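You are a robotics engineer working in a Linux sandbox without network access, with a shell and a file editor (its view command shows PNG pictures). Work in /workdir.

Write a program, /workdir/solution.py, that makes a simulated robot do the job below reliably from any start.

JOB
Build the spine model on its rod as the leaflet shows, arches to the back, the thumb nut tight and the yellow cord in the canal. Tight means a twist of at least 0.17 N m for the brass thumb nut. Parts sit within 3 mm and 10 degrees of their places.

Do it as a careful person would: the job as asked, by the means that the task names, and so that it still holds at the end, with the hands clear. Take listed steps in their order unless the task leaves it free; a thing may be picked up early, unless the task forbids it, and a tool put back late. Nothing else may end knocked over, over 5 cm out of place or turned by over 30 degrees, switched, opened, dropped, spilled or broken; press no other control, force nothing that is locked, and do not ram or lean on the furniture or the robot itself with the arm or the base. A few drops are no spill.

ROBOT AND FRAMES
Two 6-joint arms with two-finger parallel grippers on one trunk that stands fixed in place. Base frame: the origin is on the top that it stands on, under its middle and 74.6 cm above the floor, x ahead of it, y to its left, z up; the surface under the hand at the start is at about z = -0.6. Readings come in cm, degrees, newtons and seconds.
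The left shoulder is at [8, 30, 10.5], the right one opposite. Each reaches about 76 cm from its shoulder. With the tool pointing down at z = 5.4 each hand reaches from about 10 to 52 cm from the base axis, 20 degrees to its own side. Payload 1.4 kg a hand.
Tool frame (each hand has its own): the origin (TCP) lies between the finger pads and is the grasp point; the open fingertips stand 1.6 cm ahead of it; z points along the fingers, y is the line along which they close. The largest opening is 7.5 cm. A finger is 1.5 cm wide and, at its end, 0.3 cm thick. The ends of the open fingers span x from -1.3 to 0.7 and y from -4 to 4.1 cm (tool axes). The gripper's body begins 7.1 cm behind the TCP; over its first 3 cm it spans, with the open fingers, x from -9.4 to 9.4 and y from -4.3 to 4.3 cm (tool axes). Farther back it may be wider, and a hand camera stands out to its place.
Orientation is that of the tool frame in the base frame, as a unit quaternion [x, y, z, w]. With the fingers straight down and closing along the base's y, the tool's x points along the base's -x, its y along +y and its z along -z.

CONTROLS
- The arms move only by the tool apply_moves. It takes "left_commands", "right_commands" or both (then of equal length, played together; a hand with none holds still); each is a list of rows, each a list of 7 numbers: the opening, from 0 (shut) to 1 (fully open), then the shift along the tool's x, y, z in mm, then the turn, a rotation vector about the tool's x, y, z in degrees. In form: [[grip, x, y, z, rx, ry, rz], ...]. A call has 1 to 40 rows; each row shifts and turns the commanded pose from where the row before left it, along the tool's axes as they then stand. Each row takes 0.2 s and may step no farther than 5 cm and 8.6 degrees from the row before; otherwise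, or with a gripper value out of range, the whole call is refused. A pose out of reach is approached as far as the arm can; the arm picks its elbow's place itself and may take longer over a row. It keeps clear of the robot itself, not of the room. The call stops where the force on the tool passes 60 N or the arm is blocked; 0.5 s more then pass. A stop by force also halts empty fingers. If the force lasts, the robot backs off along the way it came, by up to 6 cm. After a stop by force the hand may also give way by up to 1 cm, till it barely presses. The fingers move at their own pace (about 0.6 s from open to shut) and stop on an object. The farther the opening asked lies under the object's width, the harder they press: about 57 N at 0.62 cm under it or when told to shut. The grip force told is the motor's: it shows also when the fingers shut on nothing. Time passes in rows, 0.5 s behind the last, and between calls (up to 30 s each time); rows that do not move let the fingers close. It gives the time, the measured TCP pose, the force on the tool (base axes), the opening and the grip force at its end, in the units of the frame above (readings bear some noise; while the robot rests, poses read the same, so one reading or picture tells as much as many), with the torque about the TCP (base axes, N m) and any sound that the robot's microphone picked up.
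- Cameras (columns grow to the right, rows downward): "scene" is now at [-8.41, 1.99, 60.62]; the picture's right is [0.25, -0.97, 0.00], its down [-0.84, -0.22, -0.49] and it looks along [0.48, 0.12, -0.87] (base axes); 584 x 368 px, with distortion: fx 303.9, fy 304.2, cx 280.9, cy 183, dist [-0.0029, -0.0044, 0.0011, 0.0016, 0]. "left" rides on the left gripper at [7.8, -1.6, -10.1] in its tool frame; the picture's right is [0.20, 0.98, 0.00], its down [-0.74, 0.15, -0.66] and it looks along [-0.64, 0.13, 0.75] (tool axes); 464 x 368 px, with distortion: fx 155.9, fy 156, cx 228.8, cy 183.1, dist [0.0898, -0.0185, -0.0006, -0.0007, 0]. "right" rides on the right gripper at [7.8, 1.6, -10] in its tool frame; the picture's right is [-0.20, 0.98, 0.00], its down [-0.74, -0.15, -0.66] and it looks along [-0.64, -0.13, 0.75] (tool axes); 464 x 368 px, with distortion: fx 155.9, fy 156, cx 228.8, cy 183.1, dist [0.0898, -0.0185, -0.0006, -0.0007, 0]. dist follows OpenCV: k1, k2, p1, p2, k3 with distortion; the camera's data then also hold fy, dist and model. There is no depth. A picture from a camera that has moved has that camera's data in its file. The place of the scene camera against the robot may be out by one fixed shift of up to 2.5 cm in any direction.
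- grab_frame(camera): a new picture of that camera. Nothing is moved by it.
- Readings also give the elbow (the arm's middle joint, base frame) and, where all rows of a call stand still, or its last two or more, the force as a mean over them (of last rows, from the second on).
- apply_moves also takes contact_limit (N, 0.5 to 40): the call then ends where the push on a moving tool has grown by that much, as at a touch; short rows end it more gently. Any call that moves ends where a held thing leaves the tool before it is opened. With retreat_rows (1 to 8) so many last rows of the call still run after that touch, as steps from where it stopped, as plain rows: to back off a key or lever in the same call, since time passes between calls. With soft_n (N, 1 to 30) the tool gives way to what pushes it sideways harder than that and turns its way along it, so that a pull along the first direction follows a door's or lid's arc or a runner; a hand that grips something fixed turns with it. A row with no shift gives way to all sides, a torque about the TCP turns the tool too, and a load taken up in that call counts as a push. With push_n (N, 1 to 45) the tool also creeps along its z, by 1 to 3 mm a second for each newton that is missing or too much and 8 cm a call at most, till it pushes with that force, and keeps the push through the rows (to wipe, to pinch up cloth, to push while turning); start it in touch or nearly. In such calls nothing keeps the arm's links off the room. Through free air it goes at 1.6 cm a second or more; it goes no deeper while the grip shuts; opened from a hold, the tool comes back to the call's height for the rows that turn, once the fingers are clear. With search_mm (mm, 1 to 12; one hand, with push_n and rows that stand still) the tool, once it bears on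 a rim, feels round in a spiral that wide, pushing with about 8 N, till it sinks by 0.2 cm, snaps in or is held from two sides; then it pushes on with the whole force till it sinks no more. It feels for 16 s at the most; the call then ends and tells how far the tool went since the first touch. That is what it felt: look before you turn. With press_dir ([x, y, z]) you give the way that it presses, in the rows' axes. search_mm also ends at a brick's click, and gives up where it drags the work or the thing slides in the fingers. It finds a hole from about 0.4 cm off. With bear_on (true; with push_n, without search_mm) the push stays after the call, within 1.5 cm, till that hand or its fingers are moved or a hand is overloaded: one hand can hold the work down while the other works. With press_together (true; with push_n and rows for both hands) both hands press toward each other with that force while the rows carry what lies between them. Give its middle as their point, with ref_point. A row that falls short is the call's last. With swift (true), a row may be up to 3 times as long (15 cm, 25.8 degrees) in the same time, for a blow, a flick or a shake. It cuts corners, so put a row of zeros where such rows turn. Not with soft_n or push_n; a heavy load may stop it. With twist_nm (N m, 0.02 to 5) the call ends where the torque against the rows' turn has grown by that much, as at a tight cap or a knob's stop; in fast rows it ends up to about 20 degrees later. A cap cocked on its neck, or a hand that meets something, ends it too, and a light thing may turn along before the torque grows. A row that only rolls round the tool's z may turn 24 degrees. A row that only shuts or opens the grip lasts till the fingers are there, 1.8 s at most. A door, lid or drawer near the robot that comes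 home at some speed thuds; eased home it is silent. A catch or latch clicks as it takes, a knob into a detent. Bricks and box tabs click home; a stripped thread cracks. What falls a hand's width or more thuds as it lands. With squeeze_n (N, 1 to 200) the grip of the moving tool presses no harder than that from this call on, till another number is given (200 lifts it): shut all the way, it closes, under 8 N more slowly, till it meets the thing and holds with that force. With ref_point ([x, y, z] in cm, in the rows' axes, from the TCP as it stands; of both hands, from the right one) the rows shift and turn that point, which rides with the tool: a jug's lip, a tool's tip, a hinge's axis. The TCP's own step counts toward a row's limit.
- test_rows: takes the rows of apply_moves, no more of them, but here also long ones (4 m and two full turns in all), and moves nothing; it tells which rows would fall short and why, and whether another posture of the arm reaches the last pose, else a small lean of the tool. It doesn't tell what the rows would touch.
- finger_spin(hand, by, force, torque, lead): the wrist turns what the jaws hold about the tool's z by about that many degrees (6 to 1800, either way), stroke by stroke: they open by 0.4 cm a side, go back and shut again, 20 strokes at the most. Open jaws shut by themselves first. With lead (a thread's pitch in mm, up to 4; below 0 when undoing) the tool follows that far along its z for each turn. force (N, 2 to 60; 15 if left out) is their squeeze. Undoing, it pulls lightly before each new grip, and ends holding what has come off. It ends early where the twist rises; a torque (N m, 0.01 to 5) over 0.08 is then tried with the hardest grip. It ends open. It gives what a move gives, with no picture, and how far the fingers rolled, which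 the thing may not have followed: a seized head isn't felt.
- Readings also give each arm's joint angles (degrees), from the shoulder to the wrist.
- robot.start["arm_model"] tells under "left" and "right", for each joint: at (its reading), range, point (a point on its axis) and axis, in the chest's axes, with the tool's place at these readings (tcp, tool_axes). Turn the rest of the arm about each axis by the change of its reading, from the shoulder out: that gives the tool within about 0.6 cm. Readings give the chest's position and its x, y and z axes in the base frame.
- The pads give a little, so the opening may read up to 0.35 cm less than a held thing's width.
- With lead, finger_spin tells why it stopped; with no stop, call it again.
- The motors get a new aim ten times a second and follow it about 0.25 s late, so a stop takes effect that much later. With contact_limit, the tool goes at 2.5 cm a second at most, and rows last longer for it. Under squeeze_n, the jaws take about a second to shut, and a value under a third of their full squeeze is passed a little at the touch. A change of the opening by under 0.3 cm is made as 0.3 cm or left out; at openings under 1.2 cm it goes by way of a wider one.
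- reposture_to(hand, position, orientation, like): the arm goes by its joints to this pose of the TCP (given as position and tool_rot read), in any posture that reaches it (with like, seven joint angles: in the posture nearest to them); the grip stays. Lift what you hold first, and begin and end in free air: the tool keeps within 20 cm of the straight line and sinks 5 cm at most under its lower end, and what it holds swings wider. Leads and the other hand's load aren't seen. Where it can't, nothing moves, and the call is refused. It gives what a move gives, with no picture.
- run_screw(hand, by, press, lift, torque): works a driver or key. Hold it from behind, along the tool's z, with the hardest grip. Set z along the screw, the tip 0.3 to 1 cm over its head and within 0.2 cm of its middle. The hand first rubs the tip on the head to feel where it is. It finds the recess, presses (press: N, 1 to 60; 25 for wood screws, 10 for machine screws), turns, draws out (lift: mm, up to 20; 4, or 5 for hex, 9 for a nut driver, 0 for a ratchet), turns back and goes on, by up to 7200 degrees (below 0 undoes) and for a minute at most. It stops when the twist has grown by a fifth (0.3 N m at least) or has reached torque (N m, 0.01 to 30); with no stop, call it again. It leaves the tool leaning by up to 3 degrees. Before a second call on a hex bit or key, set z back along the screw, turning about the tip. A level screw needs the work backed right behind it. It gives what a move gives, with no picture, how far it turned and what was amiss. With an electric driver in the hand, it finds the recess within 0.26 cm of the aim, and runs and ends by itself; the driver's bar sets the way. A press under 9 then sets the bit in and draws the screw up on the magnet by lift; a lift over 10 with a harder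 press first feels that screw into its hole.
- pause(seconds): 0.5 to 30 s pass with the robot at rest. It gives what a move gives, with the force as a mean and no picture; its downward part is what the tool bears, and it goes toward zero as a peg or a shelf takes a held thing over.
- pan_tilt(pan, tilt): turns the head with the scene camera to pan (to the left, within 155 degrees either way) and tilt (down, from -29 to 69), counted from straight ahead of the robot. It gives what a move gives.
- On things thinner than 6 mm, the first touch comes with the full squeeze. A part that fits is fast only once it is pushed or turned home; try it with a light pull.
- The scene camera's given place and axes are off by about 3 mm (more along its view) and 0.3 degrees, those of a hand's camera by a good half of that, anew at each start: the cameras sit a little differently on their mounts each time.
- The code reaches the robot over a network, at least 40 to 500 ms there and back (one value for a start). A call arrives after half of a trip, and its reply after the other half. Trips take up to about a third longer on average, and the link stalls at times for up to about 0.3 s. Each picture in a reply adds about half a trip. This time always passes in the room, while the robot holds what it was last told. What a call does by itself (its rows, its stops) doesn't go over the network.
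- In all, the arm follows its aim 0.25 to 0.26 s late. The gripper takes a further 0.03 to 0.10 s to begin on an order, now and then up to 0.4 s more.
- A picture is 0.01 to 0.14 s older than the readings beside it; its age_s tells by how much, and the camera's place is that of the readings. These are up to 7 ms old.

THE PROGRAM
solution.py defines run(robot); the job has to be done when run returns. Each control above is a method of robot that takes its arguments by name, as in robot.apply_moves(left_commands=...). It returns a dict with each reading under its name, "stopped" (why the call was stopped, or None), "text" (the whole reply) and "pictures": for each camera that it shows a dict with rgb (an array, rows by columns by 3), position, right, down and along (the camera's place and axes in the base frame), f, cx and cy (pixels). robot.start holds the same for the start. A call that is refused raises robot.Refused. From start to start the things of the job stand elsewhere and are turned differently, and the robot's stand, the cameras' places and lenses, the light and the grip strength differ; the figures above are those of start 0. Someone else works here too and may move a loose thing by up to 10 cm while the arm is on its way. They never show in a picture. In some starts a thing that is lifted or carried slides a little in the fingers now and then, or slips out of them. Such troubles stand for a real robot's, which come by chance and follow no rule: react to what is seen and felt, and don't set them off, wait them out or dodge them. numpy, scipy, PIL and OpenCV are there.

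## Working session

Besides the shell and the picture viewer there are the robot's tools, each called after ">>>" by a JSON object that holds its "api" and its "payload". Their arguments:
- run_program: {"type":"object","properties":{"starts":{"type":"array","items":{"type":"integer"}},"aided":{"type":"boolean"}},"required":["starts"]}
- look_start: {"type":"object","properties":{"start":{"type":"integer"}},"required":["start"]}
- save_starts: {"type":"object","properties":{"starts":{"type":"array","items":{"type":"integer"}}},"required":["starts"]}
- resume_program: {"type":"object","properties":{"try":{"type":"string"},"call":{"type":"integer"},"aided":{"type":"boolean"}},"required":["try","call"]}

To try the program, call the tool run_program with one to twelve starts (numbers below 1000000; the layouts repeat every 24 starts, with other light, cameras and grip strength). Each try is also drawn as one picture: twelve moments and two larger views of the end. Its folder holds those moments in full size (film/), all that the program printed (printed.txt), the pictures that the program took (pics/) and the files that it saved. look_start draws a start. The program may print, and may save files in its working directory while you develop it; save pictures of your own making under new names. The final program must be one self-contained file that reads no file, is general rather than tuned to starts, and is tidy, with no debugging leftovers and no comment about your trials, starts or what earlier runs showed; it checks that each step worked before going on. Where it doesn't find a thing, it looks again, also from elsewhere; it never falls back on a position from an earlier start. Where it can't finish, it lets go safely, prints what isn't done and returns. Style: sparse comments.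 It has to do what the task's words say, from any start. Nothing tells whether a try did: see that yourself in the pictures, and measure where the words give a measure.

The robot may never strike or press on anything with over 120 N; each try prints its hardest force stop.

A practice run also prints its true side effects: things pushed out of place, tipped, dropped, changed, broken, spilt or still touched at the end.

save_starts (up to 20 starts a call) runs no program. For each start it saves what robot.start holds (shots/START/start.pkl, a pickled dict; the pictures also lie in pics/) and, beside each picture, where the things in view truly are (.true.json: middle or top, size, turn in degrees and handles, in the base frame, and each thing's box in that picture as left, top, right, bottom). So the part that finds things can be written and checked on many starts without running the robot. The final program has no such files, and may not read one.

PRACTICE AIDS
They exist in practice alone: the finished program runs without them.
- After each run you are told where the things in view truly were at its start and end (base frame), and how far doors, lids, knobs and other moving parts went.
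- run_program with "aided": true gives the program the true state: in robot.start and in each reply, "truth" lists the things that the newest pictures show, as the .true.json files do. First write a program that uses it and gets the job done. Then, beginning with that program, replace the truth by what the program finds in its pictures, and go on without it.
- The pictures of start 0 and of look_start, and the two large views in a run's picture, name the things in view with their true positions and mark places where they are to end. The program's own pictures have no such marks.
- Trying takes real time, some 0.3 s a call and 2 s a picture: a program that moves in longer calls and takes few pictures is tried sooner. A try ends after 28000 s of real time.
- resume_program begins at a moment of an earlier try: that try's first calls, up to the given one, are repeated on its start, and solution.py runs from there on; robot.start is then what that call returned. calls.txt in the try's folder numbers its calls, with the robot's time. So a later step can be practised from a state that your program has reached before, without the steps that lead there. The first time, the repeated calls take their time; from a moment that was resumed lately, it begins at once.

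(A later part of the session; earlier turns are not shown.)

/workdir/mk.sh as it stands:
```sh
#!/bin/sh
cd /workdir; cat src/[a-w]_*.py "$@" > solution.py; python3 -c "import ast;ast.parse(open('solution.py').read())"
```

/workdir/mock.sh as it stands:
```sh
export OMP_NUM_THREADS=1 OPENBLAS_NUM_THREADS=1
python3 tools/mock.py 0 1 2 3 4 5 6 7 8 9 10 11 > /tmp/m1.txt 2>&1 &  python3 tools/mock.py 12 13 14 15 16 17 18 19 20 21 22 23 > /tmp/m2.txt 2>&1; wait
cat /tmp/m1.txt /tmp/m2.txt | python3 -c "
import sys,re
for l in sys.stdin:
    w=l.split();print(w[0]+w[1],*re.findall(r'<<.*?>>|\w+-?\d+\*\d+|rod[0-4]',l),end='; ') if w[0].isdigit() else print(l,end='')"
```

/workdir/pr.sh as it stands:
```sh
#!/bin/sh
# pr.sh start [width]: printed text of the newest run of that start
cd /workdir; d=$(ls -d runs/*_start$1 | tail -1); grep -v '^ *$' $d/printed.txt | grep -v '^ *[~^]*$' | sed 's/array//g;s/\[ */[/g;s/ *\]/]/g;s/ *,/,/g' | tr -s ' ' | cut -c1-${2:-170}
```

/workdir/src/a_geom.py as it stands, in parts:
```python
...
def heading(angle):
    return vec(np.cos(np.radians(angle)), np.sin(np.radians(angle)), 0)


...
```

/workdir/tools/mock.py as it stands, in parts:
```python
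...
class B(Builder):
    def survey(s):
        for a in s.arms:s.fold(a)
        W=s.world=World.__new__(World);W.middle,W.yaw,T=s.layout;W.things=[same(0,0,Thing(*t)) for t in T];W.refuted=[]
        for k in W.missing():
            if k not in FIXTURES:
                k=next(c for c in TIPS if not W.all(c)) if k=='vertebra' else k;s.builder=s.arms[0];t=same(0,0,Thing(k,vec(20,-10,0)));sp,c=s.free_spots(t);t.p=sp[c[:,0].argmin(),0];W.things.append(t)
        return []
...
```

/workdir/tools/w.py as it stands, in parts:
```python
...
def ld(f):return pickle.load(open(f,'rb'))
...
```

```bash
cd /workdir && cp v/layouts.pkl v/layouts_old.pkl && python3 - <<'E'
import sys;sys.path.insert(0,'tools')
from w import *
L=ld('v/layouts.pkl')
for n in L:
    m,y,T=L[n];s=[t for t in T if t[0]=='stand'][0]
    L[n]=(s[1]+1.0*heading(s[2]+90),s[2],T)   # a little pessimistic for the right wall
pickle.dump(L,open('v/layouts.pkl','wb'))
E
sed -i 's/W.refuted=\[\]/W.refuted=[];W.knocks=[]/' tools/mock.py && ./mk.sh && time ./mock.sh | sed "s/<<the cord's yellow knob does not show above the canal>>//g"
```

```text
0l ; 1r ; 2r coR-20*2 ; 3l ; 4l blL36*6 ; 5l puL0*2 ; 6l diL36*2 ; 7r coR36*2 ; 8l diR0*1 blL12*2 ; 9l ; 10l diL-35*4 ; 11r ; 12l rod4 diL0*2 rod4 coR44*4 ; 13l diR44*2 ; 14r diR-20*2 nuR51*2 ; 15r ; 16l diL25*2 ; 17l ; 18r ; 19l diR0*2 ; 20r puL0*2 ; 21l ; 22l grL-20*2 diL44*4 ; 23l diR44*2 ; 
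real	3m54.528s
user	7m16.394s
sys	0m16.248s
```

```bash
cd /workdir && ./mk.sh dbg.py && cat dbg.py && cat tools/sum.py
```

```text
import pickle,time,traceback
np.set_printoptions(suppress=True,precision=2,linewidth=220)
PICS=[];TRUTH=[];MOV=[];NOW=[0];JOB=[]
def say(*a):print(f'{NOW[0]:.0f}',*[round(float(x),2) if isinstance(x,(float,np.floating)) else x for x in a],flush=True)
class Spy:
    def __init__(s,r):s.r=r;s.start=r.start;s.Refused=r.Refused;s.n=0;TRUTH.append((0,r.start.get('truth') or []))
    def __getattr__(s,k):
        def call(**kw):
            s.n+=1;d=getattr(s.r,k)(**kw);NOW[0]=d.get('clock',NOW[0])
            if d.get('truth') and k=='grab_frame':TRUTH.append((NOW[0],d['truth']))
            d['yaws']=[next((t['yaw'] for t in d.get('truth') or [] if n in t['name']),np.nan) for n in('nut','purple','spine stand')]
            d['stack']=[t for t in d.get('truth') or [] if t['centre'][2]>4.5 and any(n in t['name'] for n in('disc','vert','collar','nut'))]
            if k!='grab_frame':
                MOV.append((s.n,k,kw,{a:b for a,b in d.items() if a not in('pictures','text','truth')}))
                extra=[l for l in d['text'].split('\n') if l and not l.startswith(('clock','left_','right_','chest','head','left joints','right joints'))]
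                if extra and k=='apply_moves' or d['stopped']:say('  !!',s.n,d['stopped'],extra)
            return d
        return call
_view=View.__init__
def _v(s,picture,owner,q=None,play=0.0,opening=0.0):
    _view(s,picture,owner,q,play,opening);j=JOB[0];s.index=len(PICS)
    PICS.append(dict(pic=dict(picture,rgb=cv2.imencode('.png',picture['rgb'])[1]),side='scene' if q is None else 'left' if owner.mirror>0 else 'right',q=q,play=play,opening=opening,t=NOW[0],qs=[a.q for a in j.arms],cal=owner.cal.copy()))
View.__init__=_v
def true(kind,p):
    c=[t for t in TRUTH[-1][1] if kind in t['name'].split() and 'holder' not in t['name']]
    if c:t=min(c,key=lambda t:norm(t['centre']-p));return np.array(t['centre']),t['yaw'],t.get('tilt')
def save(j):pickle.dump(dict(cals=[o.cal for o in j.calibration.owners],things=[vars(t) for t in j.world.things],middle=j.world.middle,yaw=j.world.yaw,top=j.top,mids=[a.middle for a in j.arms],builder=j.builder and j.builder.side,n=j.robot.n),open(f'S{j.robot.n}.pkl','wb'))
def hook(cls,name,after=None,before=None):
    f=getattr(cls,name)
    def g(s,*a,**k):
        if before:before(s,*a)
        r=f(s,*a,**k)
        if after:after(s,r,*a)
        return r
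    setattr(cls,name,g)
def things(s):return ' '.join(f'{t.kind[:3]}({t.p[0]:.0f},{t.p[1]:.0f}){t.score:.2f}' for t in s.world.things)+f' missing {s.world.missing()}'
hook(Rig,'__init__',lambda s,r,*a:JOB.append(s))
hook(Rig,'survey',lambda s,r:say('survey',things(s)))
hook(Rig,'calibrate',lambda s,r,*a:say('cal',r*156,len(s.calibration.pairs),len(s.calibration.marks),*[a.middle[1] for a in s.arms]))
hook(Rig,'explore',lambda s,r:say('explored',things(s)),lambda s:say('explore',s.world.missing()))
hook(Builder,'prepare',lambda s,r:say('prepared',s.builder.side,s.stand.p,s.stand.yaw,things(s)))
hook(Handler,'inspect',lambda s,r,t,g,a:say(' look',len(PICS)-1,t.kind,r,t.p[:2],(t.p-s._p)[:2],t.yaw,t.score,true(t.kind,t.p)),lambda s,t,*a:setattr(s,'_p',t.p))
hook(Handler,'pick',lambda s,r,t,g:say(' pick',t.kind,g.arm.side,g.twist,g.tilt,'open',g.arm.opening,'off',s.held.offset-g.pose(t.p,t.yaw)[1].T@(t.p-g.pose(t.p,t.yaw)[0])))
hook(Handler,'put',lambda s,r,p,y:say(' put',p[:2],y))
hook(Arm,'hover',lambda s,r,p,rot,off,tol:say('  hover',s.robot.n-s._n,'at',(s.carried(off)-JOB[0].stand.p)@turn(2,JOB[0].stand.yaw),'err',p-s.carried(off),'bias',s.bias),lambda s,*a:setattr(s,'_n',s.robot.n))
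hook(Builder,'slide',lambda s,r,z:say('  seat',(s.builder.carried(s.held.offset)-s.stand.p)@turn(2,s.stand.yaw),s.top,s.builder.reply[s.builder.side+'_ft_force']))
for _n in('mount','tighten','lay_cord'):hook(Builder,_n,None,lambda s,*a,n=_n:(say('==',n,*a,'call',s.robot.n),save(s)))
_run=run
def main(robot):_run(robot)
def run(robot):
    try:main(Spy(robot))
    except Exception:print(traceback.format_exc())
    say('end',time.process_time())
    pickle.dump(dict(pics=PICS,truth=TRUTH,mov=MOV,start={k:v for k,v in robot.start.items() if k!='pictures'}),open('D.pkl','wb'));print(' '*3000)

_loc=locate
def locate(v,m,g,*a):
    r=_loc(v,m,g,*a)
    if a==(11,):say('  track',g.kind,g.p[:2],r.p[:2],r.score)
    if a==(11,32) and r.score>.6 and (norm(r.p-g.p)>.8 or abs(r.yaw-g.yaw)>2):say('  stand',(r.p-g.p)[:2],r.yaw-g.yaw,r.score)
    return r
hook(Builder,'find_rod',lambda s,r:say('rod',s.stand.p,s.stand.p-s._p),lambda s:setattr(s,'_p',s.stand.p.copy()))
hook(Builder,'snug',lambda s,r,*a:say('snug',max(r)))
hook(Builder,'probe',lambda s,r,p,rot,off,*a:say('  probe',r,(p-s.stand.p)@turn(2,s.stand.yaw),(s.builder.carried(off)-s.stand.p)@turn(2,s.stand.yaw)))
hook(Builder,'gauge',lambda s,r,*a:say('gauge',r))
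def after(s,r,*a):
    s.builder.view()
    if not a:say('final',*[(t['name'][:9],t['centre'],t['yaw'],t.get('tilt')) for t in TRUTH[-1][1] if any(n in t['name'] for n in('cord model','nut','purple'))])
hook(Builder,'mount',after);hook(Builder,'lay_cord',after)
def traced(n):
    f=getattr(Builder,n)
    def g(s,*a):
        try:return f(s,*a)
        except Trouble:raise
        except Exception:print(traceback.format_exc());raise
    setattr(Builder,n,g)
for _n in('prepare','mount','tighten','lay_cord','recover','rest'):traced(_n)
import sys,glob,re,numpy as np,ast
for n in sys.argv[1:]:
    d=sorted(glob.glob(f'/workdir/runs/*_start{n}'))[-1];out=[];pr=0
    for l in open(d+'/printed.txt'):
        w=l.split()
        if len(w)<2:continue
        if w[1]=='probe':pr+=1;continue
        if w[1] in('==','gauge') and pr:out.append(f'p{pr}');pr=0
        if w[1]=='==':out.append('|'+(w[3] if w[2]=='mount' else w[2])[:3])
        elif w[1]=='track':out.append(f'TRACK{w[2][:3]}{w[-1]}')
        elif w[1]=='put':out.append('put')
        elif w[1]=='look' and w[4]=='False':out.append(f'LOOK{w[2]}@{w[0]}')
        elif w[1]=='explore':out.append('EXPL'+''.join(w[2:])+'@'+w[0])
        elif w[1] in('snug','gauge'):out.append(w[1]+w[2])
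        elif w[1]=='!!' and 'torque grew' not in l:out.append('\n   '+' '.join(w)[:150]+'\n  ')
        elif not w[0].isdigit():out.append('\n   '+l.strip()[:130]+'\n  ')
        elif w[1]=='final':
            T={k[:2]:(np.array(c),y,t) for k,c,y,t in map(ast.literal_eval,re.findall(r"\(.*?\)",l))}
            if 'sp' in T and 'pu' in T:
                a=np.radians(T['pu'][1]+90);e=T['sp'][0]-T['pu'][0];out.append('cord(%.2f,%.2f,%.2f)%d'%(e[0]*np.cos(a)+e[1]*np.sin(a)+.05,e[1]*np.cos(a)-e[0]*np.sin(a),e[2]+1.65,T['sp'][2]))
        elif w[1]=='end':out.append('end@'+w[0])
    print(n,' '.join(out))
```

>>> {"api": "run_program", "payload": {"starts": [204,200,202,206], "aided": true}}

```text
start 204: the program ran to its end; ended at 1421 s after 797 calls; force stops 0; side effects: none; picture: runs/054_start204/film.png
truly, at the start (base frame, cm): spinal disc middle [53.6, -14.8, -0.2], turned 21.0 degrees; red tipped vertebra middle [38.5, 54.0, 0.6], turned -44.0 degrees; spinal disc middle [18.6, -16.3, -0.2], turned 16.0 degrees; orange tipped vertebra middle [7.8, 48.2, 0.6], turned 91.0 degrees; spinal disc middle [20.0, -27.7, -0.2], turned -13.0 degrees; yellow tipped vertebra middle [14.6, 68.3, 0.6], turned 76.0 degrees; spinal disc middle [12.3, 19.8, -0.2], turned -154.0 degrees; green tipped vertebra middle [33.8, 41.4, 0.6], turned -89.0 degrees; spinal disc middle [18.9, 30.1, -0.2], turned -138.0 degrees; blue tipped vertebra middle [39.6, 67.4, 0.6], turned -9.0 degrees; spinal disc middle [22.4, 14.8, -0.2], turned 81.0 degrees; purple tipped vertebra middle [21.8, 39.4, 0.5], turned 78.0 degrees; black collar middle [12.3, -6.9, -0.2], turned 166.0 degrees; spinal cord model middle [50.4, 14.9, 0.2], turned 98.0 degrees; brass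 thumb nut middle [47.9, 10.0, 0.1], turned 52.0 degrees; spine stand middle [33.9, 21.6, 13.0], turned -86.0 degrees
truly, at the end (base frame, cm): spinal disc middle [32.7, 21.6, 15.2], turned 92.0 degrees; red tipped vertebra middle [35.4, 21.5, 7.0], turned -89.0 degrees; spinal disc middle [32.6, 21.6, 18.4], turned 93.0 degrees; orange tipped vertebra middle [35.4, 21.5, 10.3], turned -90.0 degrees; spinal disc middle [32.6, 21.6, 21.5], turned 92.0 degrees; yellow tipped vertebra middle [35.4, 21.5, 13.6], turned -89.0 degrees; spinal disc middle [32.7, 21.5, 11.9], turned -88.0 degrees; green tipped vertebra middle [35.4, 21.6, 16.8], turned -89.0 degrees; spinal disc middle [32.7, 21.5, 8.6], turned 92.0 degrees; blue tipped vertebra middle [35.4, 21.5, 19.9], turned -89.0 degrees; spinal disc middle [32.7, 21.5, 5.3], turned -88.0 degrees; purple tipped vertebra middle [35.5, 21.5, 23.0], turned -91.0 degrees; black collar middle [32.6, 21.6, 24.5], turned -107.0 degrees; spinal cord model middle [35.3, 21.8, 21.3], turned 48.0 degrees; brass thumb nut middle [32.6, 21.5, 25.7], turned -141.0 degrees

start 200: the program ran to its end; ended at 1309 s after 743 calls; force stops 0; side effects: none; picture: runs/054_start200/film.png
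truly, at the start (base frame, cm): spinal disc middle [42.8, -5.7, -0.3], turned -57.0 degrees; red tipped vertebra middle [51.3, 45.7, 0.6], turned -123.0 degrees; spinal disc middle [29.1, -41.1, -0.3], turned 55.0 degrees; orange tipped vertebra middle [10.7, 10.0, 0.6], turned 9.0 degrees; spinal disc middle [53.0, -12.3, -0.3], turned 176.0 degrees; yellow tipped vertebra middle [35.6, 51.5, 0.5], turned 57.0 degrees; spinal disc middle [48.5, -21.5, -0.3], turned -108.0 degrees; green tipped vertebra middle [39.2, 30.3, 0.5], turned 142.0 degrees; spinal disc middle [42.3, -15.0, -0.3], turned 173.0 degrees; blue tipped vertebra middle [54.0, 58.8, 0.5], turned 18.0 degrees; spinal disc middle [27.9, -9.2, -0.3], turned 25.0 degrees; purple tipped vertebra middle [24.6, 30.5, 0.4], turned -158.0 degrees; black collar middle [18.3, -7.6, -0.3], turned 134.0 degrees; spinal cord model middle [53.8, -9.2, 0.1], turned 112.0 degrees; brass thumb nut middle [12.9, -14.9, 0.0], turned 70.0 degrees; cord holder middle [36.3, -29.2, 3.2], turned -102.0 degrees
truly, at the end (base frame, cm): red tipped vertebra middle [37.9, 10.3, 7.0], turned -103.0 degrees; spinal disc middle [35.3, 10.9, 21.4], turned -102.0 degrees; orange tipped vertebra middle [38.0, 10.3, 10.2], turned -103.0 degrees; spinal disc middle [35.3, 10.9, 8.6], turned 77.0 degrees; yellow tipped vertebra middle [38.0, 10.4, 13.5], turned -101.0 degrees; spinal disc middle [35.3, 10.9, 18.3], turned 78.0 degrees; green tipped vertebra middle [38.1, 10.3, 16.7], turned -103.0 degrees; spinal disc middle [35.3, 11.0, 11.9], turned -102.0 degrees; blue tipped vertebra middle [38.1, 10.4, 19.9], turned -102.0 degrees; spinal disc middle [35.3, 11.0, 15.1], turned 78.0 degrees; purple tipped vertebra middle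 [38.1, 10.3, 23.0], turned -103.0 degrees; black collar middle [35.3, 10.9, 24.5], turned -169.0 degrees; spinal cord model middle [38.0, 10.1, 21.3], turned 69.0 degrees; brass thumb nut middle [35.3, 10.9, 25.6], turned 114.0 degrees

start 202: the program ran to its end; ended at 1263 s after 806 calls; force stops 0; side effects: none; picture: runs/054_start202/film.png
truly, at the start (base frame, cm): spinal disc middle [37.5, -0.6, 0.2], turned 38.0 degrees; red tipped vertebra middle [31.6, 36.5, 1.1], turned -102.0 degrees; spinal disc middle [50.5, 7.1, 0.2], turned -8.0 degrees; orange tipped vertebra middle [15.7, 7.8, 1.1], turned -171.0 degrees; spinal disc middle [16.9, -13.8, 0.2], turned -17.0 degrees; yellow tipped vertebra middle [24.3, 58.1, 1.0], turned 68.0 degrees; spinal disc middle [30.8, -11.2, 0.2], turned 67.0 degrees; green tipped vertebra middle [42.4, 29.3, 1.0], turned 86.0 degrees; spinal disc middle [14.9, 27.6, 0.2], turned -126.0 degrees; blue tipped vertebra middle [36.4, 53.2, 1.0], turned -22.0 degrees; spinal disc middle [43.5, -7.4, 0.2], turned -108.0 degrees; purple tipped vertebra middle [17.7, 36.7, 0.9], turned 75.0 degrees; black collar middle [17.0, -24.2, 0.2], turned -31.0 degrees; spinal cord model middle [46.4, -2.5, 0.6], turned -163.0 degrees; brass thumb nut middle [46.1, -20.3, 0.5], turned -72.0 degrees; cord holder middle [36.9, -25.0, 3.7], turned -99.0 degrees
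truly, at the end (base frame, cm): spinal disc middle [33.3, 14.9, 9.0], turned 80.0 degrees; red tipped vertebra middle [35.9, 14.4, 7.4], turned -102.0 degrees; spinal disc middle [33.3, 14.9, 5.8], turned 80.0 degrees; orange tipped vertebra middle [36.0, 14.4, 10.7], turned -101.0 degrees; spinal disc middle [33.3, 14.9, 21.9], turned 80.0 degrees; yellow tipped vertebra middle [36.0, 14.3, 14.0], turned -101.0 degrees; spinal disc middle [33.2, 14.9, 15.6], turned 79.0 degrees; green tipped vertebra middle [36.0, 14.4, 17.2], turned -102.0 degrees; spinal disc middle [33.2, 14.9, 18.8], turned -101.0 degrees; blue tipped vertebra middle [36.0, 14.4, 20.4], turned -100.0 degrees; spinal disc middle [33.3, 14.9, 12.3], turned -103.0 degrees; purple tipped vertebra middle [36.0, 14.4, 23.4], turned -102.0 degrees; black collar middle [33.2, 15.0, 25.0], turned 42.0 degrees; spinal cord model middle [35.9, 14.7, 21.7], turned 90.0 degrees; brass thumb nut middle [33.3, 14.9, 26.1], turned -179.0 degrees

start 206: the program ran to its end; ended at 1306 s after 698 calls; force stops 0; side effects: none; picture: runs/054_start206/film.png
truly, at the start (base frame, cm): spinal disc middle [46.5, -34.0, -0.3], turned 146.0 degrees; red tipped vertebra middle [14.6, -7.9, 0.6], turned 120.0 degrees; spinal disc middle [57.9, -26.3, -0.3], turned -103.0 degrees; orange tipped vertebra middle [21.1, -24.2, 0.6], turned -48.0 degrees; spinal disc middle [30.7, -40.5, -0.3], turned 131.0 degrees; yellow tipped vertebra middle [17.4, 20.8, 0.5], turned 17.0 degrees; spinal disc middle [53.1, -14.8, -0.3], turned -154.0 degrees; green tipped vertebra middle [43.7, 1.6, 0.5], turned -48.0 degrees; spinal disc middle [38.7, -34.9, -0.3], turned -105.0 degrees; blue tipped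 vertebra middle [34.4, 25.9, 0.5], turned -141.0 degrees; spinal disc middle [29.7, -56.9, -0.3], turned -6.0 degrees; purple tipped vertebra middle [30.3, 13.6, 0.4], turned -69.0 degrees; black collar middle [52.9, -30.1, -0.3], turned -11.0 degrees; spinal cord model middle [39.6, -49.0, 0.1], turned -152.0 degrees; brass thumb nut middle [70.4, -50.6, 0.0], turned 95.0 degrees; spine stand middle [38.5, -17.7, 12.9], turned -83.0 degrees
truly, at the end (base frame, cm): spinal disc middle [37.2, -17.9, 15.1], turned 96.0 degrees; red tipped vertebra middle [39.8, -17.5, 7.0], turned -83.0 degrees; spinal disc middle [37.2, -17.9, 8.6], turned -84.0 degrees; orange tipped vertebra middle [39.9, -17.6, 10.2], turned -83.0 degrees; spinal disc middle [37.1, -17.9, 18.3], turned 97.0 degrees; yellow tipped vertebra middle [39.9, -17.6, 13.5], turned -83.0 degrees; spinal disc middle [37.1, -17.9, 5.3], turned -84.0 degrees; green tipped vertebra middle [39.9, -17.5, 16.7], turned -83.0 degrees; spinal disc middle [37.2, -17.9, 11.9], turned -84.0 degrees; blue tipped vertebra middle [39.9, -17.4, 19.9], turned -80.0 degrees; spinal disc middle [37.1, -17.9, 21.5], turned 97.0 degrees; purple tipped vertebra middle [39.9, -17.6, 23.0], turned -83.0 degrees; black collar middle [37.1, -17.9, 24.5], turned -18.0 degrees; spinal cord model middle [40.0, -17.7, 21.3], turned 104.0 degrees; brass thumb nut middle [37.2, -17.9, 25.6], turned 94.0 degrees
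```

```bash
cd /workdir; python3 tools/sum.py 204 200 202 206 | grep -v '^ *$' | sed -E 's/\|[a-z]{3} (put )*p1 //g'
```

```text
204 |dis EXPL['vertebra']@119 
   Trouble: the fingers missed the disc
   |dis LOOK28@194 put p1 |tig snug0.14 snug0.18 snug0.73 |lay put p5 gauge2.24 cord(-0.16,0.30,-0.05)4 
   The model is built.
   end@1421
200 |ora LOOK40@318 put p1 |col p2 |nut p8 |tig snug0.41 |lay put p2 gauge2.43 cord(-0.00,-0.22,-0.05)5 
   The model is built.
   end@1309
202 |dis put p2 |dis p2 |tig snug0.16 snug0.19 snug0.24 snug0.61 |lay put p2 gauge2.41 cord(-0.11,0.27,-0.05)4 
   The model is built.
   end@1263
206 |dis LOOK49@420 p1 |col p5 |tig snug0.26 snug0.42 |lay put p2 gauge2.41 cord(0.14,-0.11,-0.05)4 
   The model is built.
   end@1305
```

```bash
cd /workdir && ./pr.sh 204 | grep -v '!!' | awk '$1+0<300' | cut -c1-260 | head -30; cat tools/mv.py
```

```text
17 survey sta(34,23)0.86 lea(60,56)0.75 hol(46,-17)0.77 red(38,54)0.80 gre(32,43)0.79 pur(25,41)0.70 blu(40,67)0.70 nut(49,11)0.85 cor(54,16)0.79 dis(23,16)0.90 dis(19,-1
102 cal 0.1 240 45 -0.03 0.02
119 cal 0.13 514 54 -0.09 0.0
119 rod [32.07 21.83 0.] [-0.07 0.07 0.]
119 prepared left [32.07 21.83 0.] 4.0 sta(32,22)0.85 lea(58,45)0.77 hol(44,-16)0.81 red(36,52)0.79 gre(31,42)0.78 pur(24,39)0.79 nut(47,10)0.79 cor(52,16)0.77 dis(22,15)
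119 == mount disc call 49
119 explore ['vertebra']
163 explored sta(32,22)0.85 lea(58,45)0.77 hol(44,-16)0.81 red(36,52)0.79 gre(31,42)0.78 pur(24,39)0.79 nut(47,10)0.79 cor(52,16)0.77 dis(22,15)0.88 dis(18,-16)0.88 dis(2
173 look 25 disc True [21.97 15.23] [0.01 0.] -8.28 0.89 (([22.4, 14.8, -0.2]), 81.0, 0)
Trouble: the fingers missed the disc
185 == mount disc call 64
194 look 28 disc False [21.97 15.23] [0. 0.] -8.28 0.89 (([19.5, 23.3, -0.2]), 80.0, 0)
203 look 30 disc True [18.92 23.88] [-0.12 0.4] -9.91 0.88 (([19.5, 23.3, -0.2]), 80.0, 0)
211 pick disc left 90 0 open 3.06 off [0.06 -0. -0.03]
221 put [24. 3.5] 300.0
228 look 32 disc True [24.3 3.85] [0.26 0.35] 300.18 0.88 (([24.6, 3.4, -0.2]), -150.0, 0)
239 pick disc left 0 50 open 4.31 off [-0.02 0. 0.03]
244 hover 1 at [-0.14 -0.02 27.7] err [0.09 0.04 -0.] bias [0.07 0.04 -0.]
246 probe 0.94 [-0.05 0.02 27.3] [-0.11 0.07 26.36]
254 seat [-0.01 -0.1 5.77] 5.6 [-0.3, 0.8, 2.9]
257 == mount red call 105
265 look 36 red True [35.95 52.48] [-0.11 0.1] 45.53 0.81 (([38.5, 54., 0.6]), -44.0, 0)
274 pick red left 0 0 open 5.04 off [-0.13 -0. -0.13]
286 put [24. 3.5] 300.0
291 look 38 red True [23.99 3.45] [0.08 -0.] 299.15 0.87 (([25.6, 0.7, 0.6]), -151.0, 0)
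The model is built.
exec(open('/workdir/tools/w.py').read())
# mv.py run first last [offset x y z]: calls with the calibrated TCP relative to the stand
D,V,W,ch=load_run(sys.argv[1]);a,b=map(int,sys.argv[2:4]);st=W.all('stand')[0];off=np.array(sys.argv[4:7],float) if len(sys.argv)>4 else np.zeros(3)
for n,k,kw,d in D['mov']:
    if a<=n<=b:
        s='left' if 'left_commands' in kw or kw.get('hand')=='left' else 'right'
        p,r=ch[s].pose(np.array(d[s+'_joint angles'])[JOINTS]);rows=kw.get(s+'_commands',[])
        print(n,round(d['clock']),k[:4],len(rows),s[0],p+r@off-st.p,'tilt %.0f yaw %.0f'%(np.degrees(np.arccos(-r[2,2])),bearing(r[:,1])-90),d[s+'_ft_force'],d[s+'_wrist_torque'][2],d[s+'_opening'],d[s+'_gripper_force'])
```

```bash
cd /workdir && ./mk.sh && cp solution.py sol_v2.py && python3 -m pyflakes solution.py 2>/dev/null; grep -c . solution.py; grep -n "truth\|pickle\|open(" solution.py
```

```text
1543
```

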